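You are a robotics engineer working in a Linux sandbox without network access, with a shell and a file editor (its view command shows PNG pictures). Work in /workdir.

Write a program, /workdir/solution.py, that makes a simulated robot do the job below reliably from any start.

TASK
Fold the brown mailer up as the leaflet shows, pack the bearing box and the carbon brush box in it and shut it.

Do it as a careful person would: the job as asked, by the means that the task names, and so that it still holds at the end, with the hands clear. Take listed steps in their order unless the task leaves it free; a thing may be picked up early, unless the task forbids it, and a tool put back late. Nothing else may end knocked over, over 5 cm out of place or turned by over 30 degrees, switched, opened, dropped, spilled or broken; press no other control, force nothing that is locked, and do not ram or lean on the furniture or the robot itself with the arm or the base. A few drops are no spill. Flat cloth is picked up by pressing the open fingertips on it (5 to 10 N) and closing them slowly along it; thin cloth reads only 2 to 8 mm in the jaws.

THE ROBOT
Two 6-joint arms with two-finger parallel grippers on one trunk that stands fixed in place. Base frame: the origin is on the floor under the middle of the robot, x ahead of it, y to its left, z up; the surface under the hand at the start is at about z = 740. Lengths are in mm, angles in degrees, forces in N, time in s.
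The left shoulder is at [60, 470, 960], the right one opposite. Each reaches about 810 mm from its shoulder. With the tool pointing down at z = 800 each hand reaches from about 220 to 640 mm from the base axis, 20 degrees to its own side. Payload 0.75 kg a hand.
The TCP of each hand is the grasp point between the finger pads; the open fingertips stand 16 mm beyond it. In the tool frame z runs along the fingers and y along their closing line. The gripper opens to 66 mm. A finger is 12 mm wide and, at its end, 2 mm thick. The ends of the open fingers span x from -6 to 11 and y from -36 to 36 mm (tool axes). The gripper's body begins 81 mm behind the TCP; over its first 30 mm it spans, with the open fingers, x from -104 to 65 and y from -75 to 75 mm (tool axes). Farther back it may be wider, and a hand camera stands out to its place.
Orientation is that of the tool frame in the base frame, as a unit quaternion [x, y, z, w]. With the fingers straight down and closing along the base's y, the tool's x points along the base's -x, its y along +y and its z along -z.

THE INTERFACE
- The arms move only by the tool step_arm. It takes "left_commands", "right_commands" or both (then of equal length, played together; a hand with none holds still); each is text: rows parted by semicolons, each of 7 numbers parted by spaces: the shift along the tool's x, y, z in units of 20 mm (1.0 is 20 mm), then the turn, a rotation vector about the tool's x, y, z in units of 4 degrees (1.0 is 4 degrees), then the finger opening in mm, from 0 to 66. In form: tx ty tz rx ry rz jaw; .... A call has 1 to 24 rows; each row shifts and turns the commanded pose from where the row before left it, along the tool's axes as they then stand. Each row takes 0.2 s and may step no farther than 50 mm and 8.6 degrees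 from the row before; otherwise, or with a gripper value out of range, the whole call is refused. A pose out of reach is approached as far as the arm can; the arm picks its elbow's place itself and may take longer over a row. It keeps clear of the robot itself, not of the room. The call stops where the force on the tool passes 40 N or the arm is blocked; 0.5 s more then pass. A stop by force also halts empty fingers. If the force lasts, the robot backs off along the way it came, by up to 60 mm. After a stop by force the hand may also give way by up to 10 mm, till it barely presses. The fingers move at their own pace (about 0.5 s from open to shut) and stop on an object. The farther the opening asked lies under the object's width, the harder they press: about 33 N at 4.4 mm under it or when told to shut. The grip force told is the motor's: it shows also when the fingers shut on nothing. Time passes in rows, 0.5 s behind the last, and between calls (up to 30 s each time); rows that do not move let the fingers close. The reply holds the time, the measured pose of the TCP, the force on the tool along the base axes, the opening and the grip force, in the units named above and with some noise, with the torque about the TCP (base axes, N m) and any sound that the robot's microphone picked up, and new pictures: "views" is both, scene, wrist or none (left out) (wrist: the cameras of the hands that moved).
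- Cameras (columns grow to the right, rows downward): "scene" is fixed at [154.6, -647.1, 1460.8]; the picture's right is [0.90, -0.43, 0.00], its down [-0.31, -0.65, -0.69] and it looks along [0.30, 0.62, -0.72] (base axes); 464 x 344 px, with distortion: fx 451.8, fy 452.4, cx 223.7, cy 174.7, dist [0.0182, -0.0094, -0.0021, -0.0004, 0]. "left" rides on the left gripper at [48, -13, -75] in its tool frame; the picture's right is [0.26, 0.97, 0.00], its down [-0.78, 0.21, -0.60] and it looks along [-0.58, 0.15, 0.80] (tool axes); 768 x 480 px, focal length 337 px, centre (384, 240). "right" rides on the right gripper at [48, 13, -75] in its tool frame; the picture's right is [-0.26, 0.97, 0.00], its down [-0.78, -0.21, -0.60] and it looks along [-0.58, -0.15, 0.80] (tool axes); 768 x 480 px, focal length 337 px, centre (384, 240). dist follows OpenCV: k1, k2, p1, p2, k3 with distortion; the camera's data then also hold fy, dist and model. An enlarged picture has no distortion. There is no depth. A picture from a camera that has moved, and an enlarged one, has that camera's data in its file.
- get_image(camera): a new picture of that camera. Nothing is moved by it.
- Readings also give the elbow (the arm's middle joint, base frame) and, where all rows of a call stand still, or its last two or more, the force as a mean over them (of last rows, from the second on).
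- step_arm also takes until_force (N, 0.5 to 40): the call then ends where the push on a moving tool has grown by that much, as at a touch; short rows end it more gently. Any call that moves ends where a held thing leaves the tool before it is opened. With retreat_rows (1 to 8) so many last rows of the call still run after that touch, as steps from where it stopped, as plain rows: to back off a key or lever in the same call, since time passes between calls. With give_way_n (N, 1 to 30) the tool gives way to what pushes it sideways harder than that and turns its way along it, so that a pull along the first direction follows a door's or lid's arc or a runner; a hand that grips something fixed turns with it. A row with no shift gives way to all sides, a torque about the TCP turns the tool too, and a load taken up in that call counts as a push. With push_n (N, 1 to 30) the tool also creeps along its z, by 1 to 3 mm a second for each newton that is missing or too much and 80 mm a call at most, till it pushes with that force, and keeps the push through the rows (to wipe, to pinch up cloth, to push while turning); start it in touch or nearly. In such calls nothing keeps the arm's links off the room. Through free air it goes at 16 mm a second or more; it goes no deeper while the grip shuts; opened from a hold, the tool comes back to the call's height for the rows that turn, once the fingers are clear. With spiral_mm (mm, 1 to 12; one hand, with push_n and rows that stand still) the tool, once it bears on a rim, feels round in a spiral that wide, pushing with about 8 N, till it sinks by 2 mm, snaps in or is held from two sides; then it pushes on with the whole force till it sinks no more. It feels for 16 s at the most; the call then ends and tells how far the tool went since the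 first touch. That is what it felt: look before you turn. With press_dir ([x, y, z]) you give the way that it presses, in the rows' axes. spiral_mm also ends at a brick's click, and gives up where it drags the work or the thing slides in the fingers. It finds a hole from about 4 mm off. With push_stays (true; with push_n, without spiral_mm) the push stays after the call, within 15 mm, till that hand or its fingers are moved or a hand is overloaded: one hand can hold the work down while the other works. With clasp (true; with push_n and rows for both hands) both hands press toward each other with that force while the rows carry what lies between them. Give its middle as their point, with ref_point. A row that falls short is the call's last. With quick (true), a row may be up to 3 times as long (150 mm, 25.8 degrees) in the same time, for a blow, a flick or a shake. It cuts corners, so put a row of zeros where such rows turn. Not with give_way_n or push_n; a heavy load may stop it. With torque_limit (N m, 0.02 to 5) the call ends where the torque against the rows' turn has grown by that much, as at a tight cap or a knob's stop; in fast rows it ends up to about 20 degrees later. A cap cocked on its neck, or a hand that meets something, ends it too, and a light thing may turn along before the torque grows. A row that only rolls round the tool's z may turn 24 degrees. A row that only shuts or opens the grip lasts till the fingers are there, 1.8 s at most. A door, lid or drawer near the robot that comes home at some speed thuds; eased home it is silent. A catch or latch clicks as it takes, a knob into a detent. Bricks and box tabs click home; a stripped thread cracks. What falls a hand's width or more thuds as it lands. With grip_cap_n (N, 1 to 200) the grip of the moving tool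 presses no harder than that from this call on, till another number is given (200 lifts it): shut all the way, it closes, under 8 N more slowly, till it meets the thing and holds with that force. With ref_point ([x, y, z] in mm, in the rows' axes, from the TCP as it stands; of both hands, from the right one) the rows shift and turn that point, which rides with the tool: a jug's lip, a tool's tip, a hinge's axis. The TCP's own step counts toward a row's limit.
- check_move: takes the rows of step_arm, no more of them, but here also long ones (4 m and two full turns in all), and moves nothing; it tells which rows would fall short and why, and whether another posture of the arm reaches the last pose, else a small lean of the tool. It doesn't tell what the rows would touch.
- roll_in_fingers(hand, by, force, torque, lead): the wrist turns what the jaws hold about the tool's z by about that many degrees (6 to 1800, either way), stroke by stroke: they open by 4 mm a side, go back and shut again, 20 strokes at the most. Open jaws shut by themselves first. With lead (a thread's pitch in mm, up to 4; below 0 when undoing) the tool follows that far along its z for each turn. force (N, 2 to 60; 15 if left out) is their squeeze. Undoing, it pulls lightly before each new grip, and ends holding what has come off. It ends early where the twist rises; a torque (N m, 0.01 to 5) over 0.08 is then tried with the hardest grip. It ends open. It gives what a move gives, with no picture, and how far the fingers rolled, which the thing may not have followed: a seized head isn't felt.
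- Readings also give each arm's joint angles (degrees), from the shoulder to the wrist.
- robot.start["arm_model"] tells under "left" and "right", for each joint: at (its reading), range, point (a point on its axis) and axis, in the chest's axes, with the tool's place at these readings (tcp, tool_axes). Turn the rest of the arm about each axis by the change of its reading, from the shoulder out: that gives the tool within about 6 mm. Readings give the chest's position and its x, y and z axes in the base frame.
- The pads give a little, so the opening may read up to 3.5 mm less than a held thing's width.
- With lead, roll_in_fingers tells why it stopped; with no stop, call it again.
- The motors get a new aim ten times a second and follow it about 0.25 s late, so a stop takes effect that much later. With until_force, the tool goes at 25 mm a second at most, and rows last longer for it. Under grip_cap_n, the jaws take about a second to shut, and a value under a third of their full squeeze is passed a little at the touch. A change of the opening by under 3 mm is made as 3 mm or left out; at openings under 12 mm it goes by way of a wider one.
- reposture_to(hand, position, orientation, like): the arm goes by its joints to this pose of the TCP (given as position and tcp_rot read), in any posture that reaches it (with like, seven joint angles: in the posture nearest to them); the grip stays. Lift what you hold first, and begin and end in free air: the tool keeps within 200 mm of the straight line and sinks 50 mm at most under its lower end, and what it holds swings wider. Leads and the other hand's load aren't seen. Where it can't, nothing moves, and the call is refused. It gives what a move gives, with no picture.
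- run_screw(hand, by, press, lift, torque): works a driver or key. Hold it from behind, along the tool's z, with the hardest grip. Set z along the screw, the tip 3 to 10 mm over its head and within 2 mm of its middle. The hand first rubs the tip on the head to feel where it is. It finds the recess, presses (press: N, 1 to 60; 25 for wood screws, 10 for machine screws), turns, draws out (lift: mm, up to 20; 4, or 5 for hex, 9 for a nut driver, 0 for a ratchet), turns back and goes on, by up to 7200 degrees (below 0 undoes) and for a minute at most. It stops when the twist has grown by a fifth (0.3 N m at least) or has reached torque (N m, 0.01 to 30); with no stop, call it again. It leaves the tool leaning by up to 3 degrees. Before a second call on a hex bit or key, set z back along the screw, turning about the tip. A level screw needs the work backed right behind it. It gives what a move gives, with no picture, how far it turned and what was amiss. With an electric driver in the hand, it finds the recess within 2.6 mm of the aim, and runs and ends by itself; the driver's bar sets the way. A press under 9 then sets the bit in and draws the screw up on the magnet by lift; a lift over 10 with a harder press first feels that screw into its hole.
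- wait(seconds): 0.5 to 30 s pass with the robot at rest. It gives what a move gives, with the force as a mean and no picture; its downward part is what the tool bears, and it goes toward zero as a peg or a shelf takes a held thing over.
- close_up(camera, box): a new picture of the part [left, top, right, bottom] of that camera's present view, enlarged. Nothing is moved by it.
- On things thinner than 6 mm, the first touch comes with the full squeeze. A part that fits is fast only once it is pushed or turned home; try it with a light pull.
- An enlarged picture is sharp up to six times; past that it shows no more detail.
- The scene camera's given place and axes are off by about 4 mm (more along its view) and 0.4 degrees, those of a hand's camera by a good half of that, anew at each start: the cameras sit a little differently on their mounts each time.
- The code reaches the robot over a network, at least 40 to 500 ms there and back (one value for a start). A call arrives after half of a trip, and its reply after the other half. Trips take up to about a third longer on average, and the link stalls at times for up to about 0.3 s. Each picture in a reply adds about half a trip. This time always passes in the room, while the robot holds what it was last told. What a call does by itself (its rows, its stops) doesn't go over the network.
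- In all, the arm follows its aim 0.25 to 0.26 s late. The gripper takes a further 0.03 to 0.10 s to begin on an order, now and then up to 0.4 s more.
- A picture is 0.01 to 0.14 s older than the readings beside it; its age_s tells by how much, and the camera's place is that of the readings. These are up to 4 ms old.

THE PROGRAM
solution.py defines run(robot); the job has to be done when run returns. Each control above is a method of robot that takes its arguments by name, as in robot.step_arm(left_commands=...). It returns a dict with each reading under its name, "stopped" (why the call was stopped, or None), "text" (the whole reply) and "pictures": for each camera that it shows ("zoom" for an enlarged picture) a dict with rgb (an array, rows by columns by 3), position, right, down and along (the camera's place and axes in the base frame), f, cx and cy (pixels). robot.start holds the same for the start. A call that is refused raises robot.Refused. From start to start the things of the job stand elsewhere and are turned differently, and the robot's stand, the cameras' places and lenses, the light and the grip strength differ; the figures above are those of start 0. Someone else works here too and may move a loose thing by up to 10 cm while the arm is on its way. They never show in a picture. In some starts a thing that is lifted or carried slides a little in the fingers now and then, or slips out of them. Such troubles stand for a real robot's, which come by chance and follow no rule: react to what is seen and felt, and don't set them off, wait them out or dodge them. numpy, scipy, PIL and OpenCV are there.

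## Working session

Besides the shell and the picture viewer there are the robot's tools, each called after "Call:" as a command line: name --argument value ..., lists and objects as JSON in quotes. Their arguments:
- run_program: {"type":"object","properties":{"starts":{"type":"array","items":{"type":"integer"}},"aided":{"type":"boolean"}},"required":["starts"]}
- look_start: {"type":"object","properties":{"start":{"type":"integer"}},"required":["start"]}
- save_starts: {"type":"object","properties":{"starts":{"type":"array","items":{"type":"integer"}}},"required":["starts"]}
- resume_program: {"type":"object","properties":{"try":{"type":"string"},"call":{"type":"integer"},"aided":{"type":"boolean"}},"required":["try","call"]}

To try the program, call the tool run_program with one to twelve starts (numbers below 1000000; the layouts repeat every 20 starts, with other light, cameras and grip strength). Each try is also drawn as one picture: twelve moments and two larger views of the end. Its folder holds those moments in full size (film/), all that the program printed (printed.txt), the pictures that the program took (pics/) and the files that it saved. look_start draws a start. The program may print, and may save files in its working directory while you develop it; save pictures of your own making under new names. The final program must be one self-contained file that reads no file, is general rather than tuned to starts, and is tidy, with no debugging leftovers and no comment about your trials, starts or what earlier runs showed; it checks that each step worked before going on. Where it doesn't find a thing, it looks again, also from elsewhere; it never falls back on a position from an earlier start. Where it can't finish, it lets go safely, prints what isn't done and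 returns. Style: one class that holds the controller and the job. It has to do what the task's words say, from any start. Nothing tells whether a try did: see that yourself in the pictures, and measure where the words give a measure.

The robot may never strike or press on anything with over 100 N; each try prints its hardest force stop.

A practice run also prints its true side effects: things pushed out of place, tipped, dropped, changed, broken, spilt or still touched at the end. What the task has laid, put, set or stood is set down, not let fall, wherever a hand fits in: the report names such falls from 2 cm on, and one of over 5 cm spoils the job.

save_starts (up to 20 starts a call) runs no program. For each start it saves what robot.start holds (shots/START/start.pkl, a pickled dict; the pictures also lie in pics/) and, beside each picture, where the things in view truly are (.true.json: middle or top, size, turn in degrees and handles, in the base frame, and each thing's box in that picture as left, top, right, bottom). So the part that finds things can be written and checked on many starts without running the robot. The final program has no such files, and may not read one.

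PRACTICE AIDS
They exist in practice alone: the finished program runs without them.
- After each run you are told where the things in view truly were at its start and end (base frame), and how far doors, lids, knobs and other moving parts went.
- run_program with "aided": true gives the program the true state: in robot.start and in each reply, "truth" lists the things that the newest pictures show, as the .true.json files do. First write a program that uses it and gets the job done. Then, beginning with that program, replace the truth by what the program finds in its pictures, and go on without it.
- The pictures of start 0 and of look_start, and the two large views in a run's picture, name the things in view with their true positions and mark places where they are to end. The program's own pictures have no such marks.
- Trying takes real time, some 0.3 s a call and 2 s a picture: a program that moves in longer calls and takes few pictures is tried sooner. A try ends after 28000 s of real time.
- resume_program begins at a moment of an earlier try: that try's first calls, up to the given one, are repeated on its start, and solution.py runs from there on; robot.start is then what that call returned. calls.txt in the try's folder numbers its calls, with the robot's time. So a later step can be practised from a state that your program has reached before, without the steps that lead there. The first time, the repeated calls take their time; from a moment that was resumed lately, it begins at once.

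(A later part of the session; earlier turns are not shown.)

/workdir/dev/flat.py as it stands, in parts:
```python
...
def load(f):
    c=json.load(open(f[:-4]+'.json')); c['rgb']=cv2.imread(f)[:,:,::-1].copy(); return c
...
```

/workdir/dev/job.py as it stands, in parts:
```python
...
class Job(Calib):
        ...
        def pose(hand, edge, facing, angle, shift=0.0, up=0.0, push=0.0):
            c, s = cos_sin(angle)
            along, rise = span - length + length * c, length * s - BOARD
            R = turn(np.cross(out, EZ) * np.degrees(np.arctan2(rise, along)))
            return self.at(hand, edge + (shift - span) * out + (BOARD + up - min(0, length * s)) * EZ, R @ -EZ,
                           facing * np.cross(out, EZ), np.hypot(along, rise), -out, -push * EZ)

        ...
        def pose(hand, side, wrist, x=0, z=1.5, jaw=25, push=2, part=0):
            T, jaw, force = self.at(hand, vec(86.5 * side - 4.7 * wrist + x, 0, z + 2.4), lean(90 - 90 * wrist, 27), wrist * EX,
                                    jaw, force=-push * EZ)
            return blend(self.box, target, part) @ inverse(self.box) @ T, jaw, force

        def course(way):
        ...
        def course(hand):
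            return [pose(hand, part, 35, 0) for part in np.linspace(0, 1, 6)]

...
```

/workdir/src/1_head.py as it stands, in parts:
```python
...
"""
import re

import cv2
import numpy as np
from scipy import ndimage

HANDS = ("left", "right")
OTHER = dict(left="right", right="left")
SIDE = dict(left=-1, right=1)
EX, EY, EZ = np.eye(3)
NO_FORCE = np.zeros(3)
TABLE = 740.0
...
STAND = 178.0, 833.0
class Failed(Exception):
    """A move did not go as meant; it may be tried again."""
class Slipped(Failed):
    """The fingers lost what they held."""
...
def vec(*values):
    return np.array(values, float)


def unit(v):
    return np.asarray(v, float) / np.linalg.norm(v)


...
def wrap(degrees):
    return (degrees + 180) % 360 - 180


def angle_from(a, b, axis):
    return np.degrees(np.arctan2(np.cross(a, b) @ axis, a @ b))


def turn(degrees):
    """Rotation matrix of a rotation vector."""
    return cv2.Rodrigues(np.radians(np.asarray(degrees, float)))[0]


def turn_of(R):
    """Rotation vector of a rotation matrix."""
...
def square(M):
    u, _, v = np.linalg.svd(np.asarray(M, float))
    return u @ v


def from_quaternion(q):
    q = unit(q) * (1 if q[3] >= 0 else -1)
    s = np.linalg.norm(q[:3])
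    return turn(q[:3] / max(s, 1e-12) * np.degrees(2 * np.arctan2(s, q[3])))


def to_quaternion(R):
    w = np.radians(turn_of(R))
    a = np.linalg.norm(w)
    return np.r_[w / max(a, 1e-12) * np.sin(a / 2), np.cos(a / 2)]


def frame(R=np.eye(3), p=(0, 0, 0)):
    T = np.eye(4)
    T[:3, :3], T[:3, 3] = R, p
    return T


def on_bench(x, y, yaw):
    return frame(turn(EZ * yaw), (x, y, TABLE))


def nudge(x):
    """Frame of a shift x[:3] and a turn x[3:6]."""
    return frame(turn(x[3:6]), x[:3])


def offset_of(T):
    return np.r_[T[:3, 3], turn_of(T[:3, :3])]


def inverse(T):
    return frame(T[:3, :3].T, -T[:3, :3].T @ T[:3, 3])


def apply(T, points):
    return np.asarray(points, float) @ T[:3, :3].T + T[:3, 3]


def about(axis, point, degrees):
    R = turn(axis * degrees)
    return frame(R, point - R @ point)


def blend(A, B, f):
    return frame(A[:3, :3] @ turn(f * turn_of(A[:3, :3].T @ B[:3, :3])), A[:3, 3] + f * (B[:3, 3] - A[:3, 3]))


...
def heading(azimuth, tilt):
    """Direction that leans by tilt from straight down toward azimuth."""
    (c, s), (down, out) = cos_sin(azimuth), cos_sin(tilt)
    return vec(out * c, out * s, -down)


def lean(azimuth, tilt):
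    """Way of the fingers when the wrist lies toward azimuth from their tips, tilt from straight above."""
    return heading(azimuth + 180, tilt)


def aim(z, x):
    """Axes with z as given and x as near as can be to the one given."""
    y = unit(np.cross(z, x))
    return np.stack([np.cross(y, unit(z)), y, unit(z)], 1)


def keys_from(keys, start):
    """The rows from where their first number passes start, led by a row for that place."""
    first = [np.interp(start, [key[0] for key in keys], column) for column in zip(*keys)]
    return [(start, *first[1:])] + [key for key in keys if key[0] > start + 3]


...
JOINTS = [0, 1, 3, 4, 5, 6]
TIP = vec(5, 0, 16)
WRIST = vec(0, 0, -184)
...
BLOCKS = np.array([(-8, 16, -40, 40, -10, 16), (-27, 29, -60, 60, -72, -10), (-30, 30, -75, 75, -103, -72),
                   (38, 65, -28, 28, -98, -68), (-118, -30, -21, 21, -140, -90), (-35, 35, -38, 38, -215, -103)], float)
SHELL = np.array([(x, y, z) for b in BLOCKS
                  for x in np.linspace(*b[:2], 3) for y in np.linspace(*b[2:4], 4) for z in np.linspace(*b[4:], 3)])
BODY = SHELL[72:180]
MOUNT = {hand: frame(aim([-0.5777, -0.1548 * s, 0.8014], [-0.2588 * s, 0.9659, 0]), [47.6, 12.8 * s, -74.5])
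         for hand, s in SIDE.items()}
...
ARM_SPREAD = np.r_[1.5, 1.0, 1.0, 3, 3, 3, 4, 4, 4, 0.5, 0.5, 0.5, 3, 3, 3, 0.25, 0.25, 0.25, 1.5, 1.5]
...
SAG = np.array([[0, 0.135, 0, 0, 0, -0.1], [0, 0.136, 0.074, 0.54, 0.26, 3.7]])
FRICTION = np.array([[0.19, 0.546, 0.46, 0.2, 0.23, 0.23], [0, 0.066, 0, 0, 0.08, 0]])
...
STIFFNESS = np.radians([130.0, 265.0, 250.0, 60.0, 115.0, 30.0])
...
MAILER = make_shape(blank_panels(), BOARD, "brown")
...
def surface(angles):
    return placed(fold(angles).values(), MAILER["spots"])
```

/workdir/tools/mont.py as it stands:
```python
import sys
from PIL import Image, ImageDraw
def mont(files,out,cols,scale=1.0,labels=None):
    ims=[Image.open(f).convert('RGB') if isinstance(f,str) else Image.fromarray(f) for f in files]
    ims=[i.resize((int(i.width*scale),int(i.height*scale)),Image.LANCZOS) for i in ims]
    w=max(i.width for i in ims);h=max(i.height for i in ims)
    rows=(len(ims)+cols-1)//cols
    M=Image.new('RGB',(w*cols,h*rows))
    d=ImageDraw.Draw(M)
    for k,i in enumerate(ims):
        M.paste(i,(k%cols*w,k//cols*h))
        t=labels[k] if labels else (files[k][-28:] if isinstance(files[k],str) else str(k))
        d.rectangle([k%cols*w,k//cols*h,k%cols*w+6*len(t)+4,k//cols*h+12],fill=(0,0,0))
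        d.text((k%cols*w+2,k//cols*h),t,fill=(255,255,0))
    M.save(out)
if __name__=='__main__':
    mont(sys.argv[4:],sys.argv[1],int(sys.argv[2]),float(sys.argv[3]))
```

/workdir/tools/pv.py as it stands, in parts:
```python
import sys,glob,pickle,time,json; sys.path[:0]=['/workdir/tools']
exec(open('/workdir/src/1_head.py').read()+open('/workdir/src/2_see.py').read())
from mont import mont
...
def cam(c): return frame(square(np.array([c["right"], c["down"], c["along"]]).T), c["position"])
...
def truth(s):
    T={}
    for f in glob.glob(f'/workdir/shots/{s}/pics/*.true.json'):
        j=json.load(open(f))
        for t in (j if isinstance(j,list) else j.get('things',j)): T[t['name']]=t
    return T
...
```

```bash
cd /workdir; python3 - <<'E'
import pickle
exec(open('tools/pv.py').read())
for s in range(20):
    st=pickle.load(open(f'shots/{s}/start.pkl','rb'))
    out=[]
    for h in HANDS:
        T=frame(from_quaternion(st[h+'_tcp_rot']),st[h+'_position'])
        m=inverse(T)@cam(st['pictures'][h])
        out.append(offset_of(inverse(MOUNT[h])@m))
    p=st['pictures']['left']; T=truth(s)
    print(s,st['chest position'],np.abs(out).max(0),p['f'],p['cx'],p.get('dist'),[ (T[n]['centre'][:2],T[n]['yaw']) for n in ('brown mailer','bearing box','carbon brush box') if n in T])
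E
```

```text
0 [0.1, -0.1, 960.0] [0.71 0.26 0.04 0.09 0.12 0.15] 337.0 384.0 None [([357.0, -37.0], -59.0), ([464.0, 227.0], 65.0), ([345.0, -319.0], -41.0)]
1 [-0.0, 0.1, 959.9] [0.61 0.12 0.12 0.12 0.14 0.12] 337.0 384.0 None [([355.0, 30.0], -120.0), ([456.0, 352.0], -76.0), ([340.0, -280.0], 112.0)]
2 [0.0, -0.2, 960.0] [0.32 0.49 0.36 0.14 0.13 0.19] 337.0 384.0 None [([340.0, -144.0], -105.0), ([415.0, 164.0], -87.0), ([417.0, -440.0], 177.0)]
3 [0.0, 0.1, 959.9] [1.25 0.24 0.36 0.06 0.23 0.17] 337.0 384.0 None [([400.0, -139.0], -92.0), ([515.0, 159.0], -105.0), ([510.0, -423.0], -62.0)]
4 [-0.2, 0.1, 960.0] [0.78 0.71 0.35 0.15 0.15 0.21] 337.0 384.0 None [([352.0, 74.0], -85.0), ([453.0, 258.0], 11.0), ([388.0, -243.0], -110.0)]
5 [0.2, -0.0, 960.0] [0.64 0.14 0.13 0.14 0.09 0.22] 337.0 384.0 None [([391.0, -26.0], -36.0), ([456.0, 246.0], 41.0), ([425.0, -269.0], 4.0)]
6 [0.1, 0.1, 960.3] [0.92 0.39 0.29 0.17 0.23 0.11] 337.0 384.0 None [([355.0, -75.0], 0.0), ([468.0, 196.0], 5.0), ([343.0, -415.0], 30.0)]
7 [-0.0, -0.0, 959.9] [0.11 0.78 0.44 0.27 0.15 0.16] 337.0 384.0 None [([359.0, -31.0], -83.0), ([389.0, 297.0], -65.0), ([466.0, -324.0], -35.0)]
8 [-0.1, -0.2, 959.8] [0.2  0.69 0.66 0.08 0.15 0.11] 337.0 384.0 None [([344.0, 108.0], -94.0), ([465.0, 312.0], 37.0), ([395.0, -195.0], 63.0)]
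9 [-0.1, 0.1, 960.1] [0.17 0.78 0.61 0.15 0.07 0.18] 337.0 384.0 None [([353.0, -64.0], -18.0), ([469.0, 237.0], 121.0), ([370.0, -366.0], -179.0)]
10 [0.1, 0.1, 960.1] [0.12 0.75 0.22 0.18 0.13 0.2 ] 337.0 384.0 None [([342.0, -133.0], -92.0), ([445.0, 123.0], -57.0), ([337.0, -419.0], -52.0)]
11 [0.1, 0.1, 959.9] [0.83 0.03 0.13 0.13 0.03 0.32] 337.0 384.0 None [([352.0, -30.0], -73.0), ([464.0, 250.0], 117.0), ([446.0, -288.0], 40.0)]
12 [0.1, 0.1, 960.0] [0.43 0.45 0.19 0.21 0.16 0.28] 337.0 384.0 None [([344.0, 71.0], -79.0), ([450.0, 339.0], -111.0), ([397.0, -240.0], -171.0)]
13 [0.1, 0.0, 959.8] [0.96 0.17 0.33 0.16 0.13 0.18] 337.0 384.0 None [([361.0, -115.0], -3.0), ([454.0, 205.0], 38.0), ([432.0, -329.0], -31.0)]
14 [-0.0, 0.0, 960.0] [0.42 0.58 0.24 0.14 0.14 0.15] 337.0 384.0 None [([346.0, -102.0], -85.0), ([364.0, 146.0], -176.0), ([430.0, -388.0], -22.0)]
15 [-0.0, -0.1, 959.9] [0.49 0.26 0.16 0.08 0.14 0.1 ] 337.0 384.0 None [([341.0, -11.0], -90.0), ([386.0, 259.0], -69.0), ([439.0, -284.0], 115.0)]
16 [0.1, 0.1, 960.1] [0.19 0.67 0.27 0.1  0.04 0.22] 337.0 384.0 None [([341.0, -44.0], -72.0), ([415.0, 191.0], -134.0), ([347.0, -306.0], -176.0)]
17 [0.1, -0.2, 960.0] [0.78 0.24 0.03 0.17 0.1  0.16] 337.0 384.0 None [([345.0, 23.0], -87.0), ([443.0, 352.0], 171.0), ([431.0, -275.0], 22.0)]
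18 [0.0, -0.0, 960.0] [0.14 0.41 0.68 0.29 0.07 0.13] 337.0 384.0 None [([348.0, 139.0], -93.0), ([470.0, 332.0], 39.0), ([353.0, -198.0], 93.0)]
19 [0.1, 0.2, 960.0] [0.5  0.52 0.4  0.1  0.19 0.31] 337.0 384.0 None [([344.0, 12.0], -86.0), ([393.0, 255.0], -58.0), ([459.0, -254.0], -146.0)]
```

```bash
cd /workdir
cat > src/3_arms.py <<'E'
# -------------------------------------------------------------------- the robot

class MailerPacker:
    """The controller of both arms and the job.

    A waypoint is a frame of the tool in the base frame, the opening that the jaws are told, and a force to push with.
    """

    def __init__(self, robot):
        self.robot, self.reply, self.model = robot, dict(robot.start), {}
        chest = vec(0, 0, round(robot.start["chest position"][2]))
        for hand in HANDS:
            arm = robot.start["arm_model"][hand]
            self.model[hand] = dict(zero=np.array(arm["at"])[JOINTS], range=np.array(arm["range"])[JOINTS],
                                    points=np.array(arm["point"])[JOINTS] + chest, axes=[unit(arm["axis"][j]) for j in JOINTS],
                                    tool=frame(square(np.array(arm["tool_axes"]).T), arm["tcp"] + chest))
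        self.errors = {hand: np.zeros(len(ARM_SPREAD)) for hand in HANDS}
        self.bias = {hand: np.zeros(6) for hand in HANDS}
        self.way = {hand: np.zeros(6) for hand in HANDS}
        self.jaw = {hand: 66.0 for hand in HANDS}
        self.command, self.goal, self.sprung, self.force = {}, {}, {}, {}
        self.halt()
        self.box = self.site = on_bench(370, 0, -90)
        self.angles = dict.fromkeys(MAILER["panels"], 0.0)
        self.seen = dict(self.angles)
        self.grey, self.views, self.parked, self.goods = {}, {}, {}, {}
        self.calibrated, self.clicked = False, set()

    # ---------------------------------------------------------------- the arms' model

    def chain(self, hand, q, errors=None):
        """The tool's frame, the joints' axes and points on them: as the motors reckon, or with the arm's errors."""
        model, T, axes, points = self.model[hand], np.eye(4), np.zeros((6, 3)), np.zeros((6, 3))
        if errors is not None:
            q, middle = q + errors[:6], frame(p=(350, 0, 800))
            T = middle @ nudge(errors[6:12]) @ inverse(middle)
        for j, (axis, point) in enumerate(zip(model["axes"], model["points"])):
            if errors is not None and j in (2, 4):
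                T = T @ frame(p=unit(point - model["points"][j // 2]) * errors[17 + j // 2])
            axes[j], points[j] = T[:3, :3] @ axis, apply(T, point)
            T = T @ about(axis, point, q[j] - model["zero"][j])
        return T @ model["tool"], axes, points

    def solve(self, hand, T, q):
        """Joint readings near q that truly bring the tool to T, or None."""
        low, high = self.model[hand]["range"].T
        for _ in range(40):
            now, axes, points = self.chain(hand, q, self.errors[hand])
            miss = np.r_[T[:3, 3] - now[:3, 3], 3 * turn_of(T[:3, :3] @ now[:3, :3].T)]
            if np.abs(miss).max() < 0.02:
                return q if np.all((q > low + 3) & (q < high - 3)) else None
            J = np.c_[np.radians(np.cross(axes, now[:3, 3] - points)), 3 * axes].T
            step = np.linalg.solve(J.T @ J + 1e-3 * np.eye(6), J.T @ miss)
            q = q + step * min(1, 15 / np.abs(step).max())
        return None

    def joints(self, hand):
        """The joint readings, sharpened by the finer reading of the tool's place."""
        q = np.array(self.reply[hand + "_joint angles"])[JOINTS]
        T, axes, points = self.chain(hand, q)
        J = np.radians(np.cross(axes, T[:3, 3] - points))
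        return q + J @ np.linalg.solve(J.T @ J + 6 * np.eye(3), np.array(self.reply[hand + "_position"]) - T[:3, 3])

    def tool(self, hand):
        """Where the tool truly is."""
        return self.chain(hand, self.joints(hand), self.errors[hand])[0]

    def aimed(self, hand):
        """Where the tool was last meant to go."""
        return self.chain(hand, self.goal[hand], self.errors[hand])[0]

    def eye(self, hand, q, errors):
        return self.chain(hand, q, errors)[0] @ nudge(errors[12:18]) @ MOUNT[hand]

    def order(self, hand, q, force):
        """Makes q the arm's goal; gives the command that brings it there against its weight, its friction and a push."""
        T, axes, points = self.chain(hand, q)

        def torques(at, load):
            return (axes * np.cross(at - points, load)).sum(1) / 1000

        masses = (1.0, 1, points[1:3].mean(0)), (0.94, 2, points[2:5:2].mean(0)), (1.125, 5, apply(T, [-10, 0, -110]))
        weight = sum((np.arange(6) <= joint) * torques(at, -9.81 * kg * EZ) for kg, joint, at in masses)
        push = torques(apply(T, TIP), force)
        sprung = q + push / STIFFNESS
        self.way[hand] = np.clip(self.way[hand] + (sprung - self.sprung[hand]) / 0.06, -1, 1)
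        self.goal[hand], self.sprung[hand], self.force[hand] = q, sprung, force
        friction = self.way[hand] * (FRICTION[0] + FRICTION[1] * np.abs(weight - push))
        return self.chain(hand, sprung + friction - SAG[0] - SAG[1] * weight - self.bias[hand])[0]

    # ---------------------------------------------------------------- moving

    def call(self, name, **arguments):
        try:
            reply = getattr(self.robot, name)(**arguments)
        except self.robot.Refused as refusal:
            self.halt()
            raise Failed(f"a call was refused: {refusal}")
        self.reply.update(reply)
        return reply

    def halt(self):
        """After a stop, both arms hold the pose that they are in."""
        for hand in HANDS:
            self.command[hand] = frame(from_quaternion(self.reply[hand + "_tcp_rot"]), self.reply[hand + "_position"])
            self.goal[hand] = self.sprung[hand] = self.joints(hand)
            self.force[hand] = NO_FORCE

    def swing(self, hand, q):
        """Goes by the joints to q."""
        T = self.command[hand] = self.order(hand, q, NO_FORCE)
        reply = self.call("reposture_to", hand=hand, position=T[:3, 3].tolist(), orientation=to_quaternion(T[:3, :3]).tolist(),
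                          like=np.insert(q, 2, 0).tolist())
        if reply["stopped"]:
            self.halt()
            raise Failed(f"the {hand} arm was stopped: {reply['stopped']}")

    def track(self, hand, waypoints, step):
        """Rows of joint readings, jaw and force along straight lines through the waypoints."""
        q, here, before, rows = self.goal[hand], self.aimed(hand), self.force[hand], []
        for T, jaw, force in waypoints:
            gap = offset_of(inverse(here) @ T)
            count = int(np.ceil(max(np.linalg.norm(gap[:3]) / step, np.linalg.norm(gap[3:]) / min(5.0, step * 0.6),
                                    np.linalg.norm(force - before) / 6, 1e-3)))
            for part in np.linspace(0, 1, count + 1)[1:]:
                after = self.solve(hand, blend(here, T, part), q)
                if after is None or np.abs(after - q).max() > 60:
                    raise Failed(f"the {hand} hand can't reach {np.round(T[:3, 3])}")
                rows += [(row, jaw, before + (force - before) * part)
                         for row in np.linspace(q, after, int(np.abs(after - q).max() / 12) + 2)[1:]]
                q = after
            here, before = T, force
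        return rows

    def play(self, tracks, gripping=False, **options):
        """Runs the tracks of one hand or both. Losing a hold ends them if that matters; else they go on."""
        texts, source = {hand: [] for hand in tracks}, []
        for k in range(max(map(len, tracks.values()))):
            orders = {}
            for hand, rows in tracks.items():
                q, self.jaw[hand], force = rows[min(k, len(rows) - 1)]
                orders[hand] = self.order(hand, q, force)
            gaps = np.array([offset_of(inverse(self.command[hand]) @ T) for hand, T in orders.items()])
            parts = int((np.linalg.norm(gaps.reshape(-1, 2, 3), axis=2) / (48, 8.2)).max()) + 1
            source += [k] * parts
            for hand, T in orders.items():
                for left in range(parts, 0, -1):
                    after = blend(self.command[hand], T, 1 / left)
                    gap, self.command[hand] = offset_of(inverse(self.command[hand]) @ after), after
                    texts[hand].append(" ".join(f"{value:.5f}" for value in (*gap[:3] / 20, *gap[3:] / 4, self.jaw[hand])))
        for k in range(0, len(source), 24):
            reply = self.call("step_arm", **{hand + "_commands": ";".join(rows[k:k + 24]) for hand, rows in texts.items()}, **options)
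            if reply["stopped"] or "out of reach" in reply["text"]:
                tracks = {hand: [(self.goal[hand], self.jaw[hand], self.force[hand])] for hand in HANDS} | tracks
                self.halt()
                row = re.search(r"row (\d+)", str(reply["stopped"]))
                if not row or "left the tool" not in reply["stopped"]:
                    raise Failed(f"a move was stopped: {reply['stopped'] or 'out of reach'}")
                if gripping:
                    raise Slipped("the fingers lost their hold")
                done = source[k + int(row[1]) - 1]
                return self.play({hand: rows[min(done, len(rows) - 1):] for hand, rows in tracks.items()}, **options)

    def move(self, hand, waypoints, step=25, stay=0, **options):
        """Moves a hand through the waypoints by so many mm a row, and stays at the last one for so many rows."""
        rows = self.track(hand, waypoints, step)
        self.play({hand: rows + rows[-1:] * stay}, **options)

    def sweep(self, hand, pose, keys, step=10):
        """Moves a hand through the waypoints that pose makes of rows of numbers, which pass evenly through the keys."""
        for a, b in zip(keys, keys[1:]):
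            self.move(hand, [pose(*row) for row in np.linspace(a, b, 5)[1:]], step)

    def settle(self, hand):
        """In free air: learns the joints' bias and corrects until the fingertips are where they were meant to be."""
        goal = self.goal[hand]
        for _ in range(3):
            if np.linalg.norm(apply(self.tool(hand) - self.aimed(hand), TIP)) < 0.8:
                return
            q = self.sprung[hand] = self.joints(hand)
            self.bias[hand] = np.clip(self.bias[hand] + 0.3 * np.clip(q - goal, -0.3, 0.3), -0.25, 0.25)
            self.play({hand: [(goal, self.jaw[hand], NO_FORCE)]})

    def bear(self, hand, waypoint, weight, along=NO_FORCE, **options):
        """Goes to the waypoint bearing down with that weight, and corrects the push by what the last move felt."""
        push, felt = -self.force[hand][2], self.reply[hand + "_force"][2]
        push = np.clip(push + 0.6 * (weight - felt), weight - 7, weight + 11) if push else 0.8 * weight
        self.move(hand, [(*waypoint[:2], along - push * EZ)], 2.5, **options)

    def press(self, hand, waypoint, most):
        """Pushes down harder until the fingertips are as low as the waypoint."""
        T, jaw, force = waypoint
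        for _ in range(5):
            high = apply(self.tool(hand) - T, TIP)[2]
            if high < 1 or force[2] <= -most:
                return
            force = vec(*force[:2], max(-most, force[2] - min(1.3 * high, 7)))
            self.move(hand, [(T, jaw, force)])

    def withdraw(self, hand):
        """Stops pushing, lifts the fingertips a little and draws them back."""
        here = self.aimed(hand), self.jaw[hand], NO_FORCE
        self.move(hand, [here, above(here, 12)], 5)
        self.move(hand, [above(here, 50, 70)])

    def grip(self, hand):
        """The width of what the jaws squeeze; 0 if they don't."""
        return self.reply[hand + "_grip_width"] if self.reply[hand + "_finger_force"] > 1.5 else 0

    # ---------------------------------------------------------------- finding ways

    def at(self, hand, tip, z, x, jaw=0.0, finger=None, force=NO_FORCE):
        """Waypoint with a fingertip at tip, all in the mailer's frame; finger points to the side of the one that is meant."""
        mirror = vec(SIDE[hand], 1, 1)
        R = aim(mirror * z, mirror * x)
        point = TIP + (0 if finger is None else EY * np.sign(R[:, 1] @ (mirror * finger)) * jaw / 2)
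        return self.box @ frame(R, mirror * tip - R @ point), jaw, self.box[:3, :3] @ (mirror * force)

    def point(self, hand, tip, azimuth, tilt, roll=0, force=NO_FORCE):
        """Waypoint with the shut fingertips at tip and the wrist toward azimuth; unrolled, the camera is underneath."""
        z = lean(azimuth, tilt)
        return self.at(hand, tip, z, turn(-z * roll) @ heading(azimuth, 90), force=force)

    def posture(self, hand, waypoints):
        """Joint readings at the first waypoint from which the arm can pass through them all, or None."""
        T, side = waypoints[0][0], SIDE[hand]
        _, shoulder, elbow, _, wrist, _ = self.model[hand]["points"]
        upper, fore, line = np.linalg.norm(elbow - shoulder), np.linalg.norm(wrist - elbow), apply(T, WRIST) - shoulder
        length, level = min(np.linalg.norm(line), upper + fore - 1), unit(np.cross(EZ, line))
        dip = np.arccos(min(1, (length ** 2 + fore ** 2 - upper ** 2) / (2 * length * fore)))
        forearm = turn(level * np.degrees(dip)) @ unit(line)
        hinge = unit(np.cross(forearm, T[:3, 2]))
        roll, pitch = side * angle_from(level, hinge, forearm), angle_from(forearm, T[:3, 2], hinge)
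        spin = side * angle_from(hinge, T[:3, 1], T[:3, 2])
        for flip in (0, 180) if abs(roll) < 100 else (180, 0):
            q = first = self.solve(hand, T, vec(45, 30, 100, wrap(roll + flip), -pitch if flip else pitch, wrap(spin + flip)))
            for waypoint in waypoints[1:]:
                q = None if q is None else self.solve(hand, waypoint[0], q)
            if q is not None:
                return first
        return None

    def strain(self, hand, waypoints):
        """By how many mm the waypoints overstretch the arm or bring the gripper too near the robot's stand."""
        frames = [waypoint[0] for waypoint in waypoints]
        reach = max(np.linalg.norm((apply(T, WRIST) - self.model[hand]["points"][0])[:2]) for T in frames)
        return max(reach - 540, 16 - min((apply(T, BODY)[:, ::2] - STAND).max(1).min() for T in frames))

    def best_way(self, ways, course):
        """Of the ways (hand first) to run a course, the one that strains the arm least."""
        for way in sorted(ways, key=lambda way: self.strain(way[0], course(*way))):
            if self.posture(way[0], course(*way)) is not None:
                return way
        raise Failed("no hand can reach the work")

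    def obstacles(self, hand):
        """Points on the mailer, as last seen and as it is expected, and points on the other arm."""
        T, _, joints = self.chain(OTHER[hand], self.goal[OTHER[hand]], self.errors[OTHER[hand]])
        return (apply(self.box, np.unique(np.r_[surface(self.seen), surface(self.angles)].round(), axis=0)),
                np.r_[apply(T, SHELL), np.linspace(joints[2], joints[4], 12)])

    def room(self, hand, q, obstacles):
        """How far the arm at q keeps from what lies on the bench, and from each set of points."""
        T, _, joints = self.chain(hand, q, self.errors[hand])
        wrist, forearm = joints[4], joints[2] - joints[4]
        gaps = [apply(T, SHELL)[:, 2].min() - TABLE - 30]
        for points in obstacles:
            local = apply(inverse(T), points)[:, None]
            gripper = np.linalg.norm(local - np.clip(local, BLOCKS[:, ::2], BLOCKS[:, 1::2]), axis=2).min()
            along = np.clip((points - wrist) @ forearm / (forearm @ forearm), 0, 1)
            gaps.append(min(gripper, np.linalg.norm(points - wrist - along[:, None] * forearm, axis=1).min() - 40))
        return np.array(gaps)

    def travel(self, hand, waypoints):
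        """Swings to the first of the waypoints, if need be by way of places higher up and farther out."""
        start, goal, obstacles = self.goal[hand], self.posture(hand, waypoints), self.obstacles(hand)
        if goal is None:
            raise Failed(f"the {hand} hand can't reach its work")
        need = np.minimum(28, np.minimum(self.room(hand, start, obstacles), self.room(hand, goal, obstacles)) - 3)

        def detours(q):
            T = self.chain(hand, q, self.errors[hand])[0]
            found = [self.solve(hand, frame(p=(x, -SIDE[hand] * y, z)) @ T, q)
                     for x, y, z in ((0, 0, 70), (-20, 100, 50), (-50, 50, 160), (-30, 210, 110))]
            return [[]] + [[q] for q in found if q is not None]

        def slack(route):
            legs = [np.linspace(a, b, int(np.abs(b - a).max() / 5) + 2) for a, b in zip([start] + route, route)]
            return min((self.room(hand, q, obstacles) - need).min() for q in np.concatenate(legs))

        best, route = slack([goal]), [goal]
        if best < 0:
            for other in sorted((a + b + [goal] for a, b in product(detours(start), detours(goal))), key=len)[1:]:
                best, route = max((best, route), (slack(other), other), key=lambda found: found[0])
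                if best >= 0:
                    break
        self.parked.pop(hand, None)
        for q in route:
            self.swing(hand, q)

E
python3 - <<'E'
import re
p='/workdir/src/1_head.py'; s=open(p).read()
s=s.replace("import re\n\nimport cv2","import re\nfrom functools import partial\nfrom itertools import product\n\nimport cv2")
s=s.replace('''def keys_from(keys, start):''','''def above(waypoint, up, back=0):
    """The waypoint raised, and drawn back along the fingers, without its push."""
    return frame(p=up * EZ) @ waypoint[0] @ frame(p=-back * EZ), waypoint[1], NO_FORCE


def looking(hand, eye, target, up):
    """Waypoint from which the hand's camera, at eye and on top, sees the target between the open fingertips."""
    mount = MOUNT[hand][:3, 3]
    R = aim(np.subtract(target, eye), up) @ aim(TIP - mount, EX).T
    return frame(R, eye - R @ mount), 66, NO_FORCE


def keys_from(keys, start):''')
open(p,'w').write(s)
E
```

```text
(no output)
```

```bash
cd /workdir; python3 - <<'E'
exec(open('tools/pv.py').read())
VIEWS=[(0,0,0,40,60,260),(200,25,-70,20,90,190),(100,45,-20,0,100,170),(60,30,-130,60,60,190),(270,15,-100,40,-20,200),(0,25,60,0,0,170),(130,35,70,60,0,170),(180,30,0,80,40,200)]
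s=1;h='right'
for az,tilt,roll,dx,dy,hgt in VIEWS:
    R=aim(heading(s*az,tilt),turn([0,0,-s*roll])@-EX); look=R@vec(-.45,0,.89)
    c=vec(dx,-s*dy,0)-look*hgt/-look[2]
    d=R@unit(TIP-MOUNT[h][:3,3]); t=c+d*c[2]/-d[2]; up=R[:,0]-d*(R[:,0]@d)/1; u=up-d*up[2]/d[2]
    print(c.round(),t.round(),np.degrees(np.arctan2(u[1],u[0])).round())
E
grep -n "heard\|click" runs/058_start17/printed.txt runs/059_start17/printed.txt | head; python3 - <<'E'
import pickle,glob
for r in ('060','061','062','063','052','051'):
    f=open(glob.glob(f'/workdir/runs/{r}_*')[0]+'/log.pkl','rb')
    while 1:
        try: e=pickle.load(f)
        except EOFError: break
        if e['reply'].get('stopped') or e['reply'].get('heard'): print(r,e['n'],e['name'],e['reply']['stopped'],e['reply'].get('heard'))
E
```

```text
[-91. -60. 260.] [ 31. -97.   0.] 180.0
[  70. -150.  190.] [  42. -106.    0.] -108.0
[ -93. -312.  170.] [ -12. -151.    0.] -161.0
[  84. -250.  190.] [ 89. -29.   0.] -52.0
[ 57. -20. 200.] [67. 19.  0.] -78.0
[-134.   94.  170.] [-34.  -0.   0.] 118.0
[104.  -3. 170.] [36. -3.  0.] 115.0
[ 91. -40. 200.] [ 74. -66.   0.] -176.0
runs/058_start17/printed.txt:1:413 SOUND click, click
runs/059_start17/printed.txt:1:473 SOUND click, click
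runs/059_start17/printed.txt:2:476 click B89 li92 lt88 box[368, 8, 741]-86 
060 536 step_arm stopped in row 16 (right hand): the held thing left the tool; the commanded pose is now the measured one None
061 536 step_arm stopped in row 11 (right hand): the held thing left the tool; the commanded pose is now the measured one None
062 536 step_arm stopped in row 10 (right hand): the held thing left the tool; the commanded pose is now the measured one None
063 548 step_arm stopped in row 14 (right hand): the held thing left the tool; the commanded pose is now the measured one None
051 222 step_arm stopped in row 4 (left hand): the force on the tool passed its limit at 40 N (the readings are from after the stop); the commanded pose is now the measured one None
```

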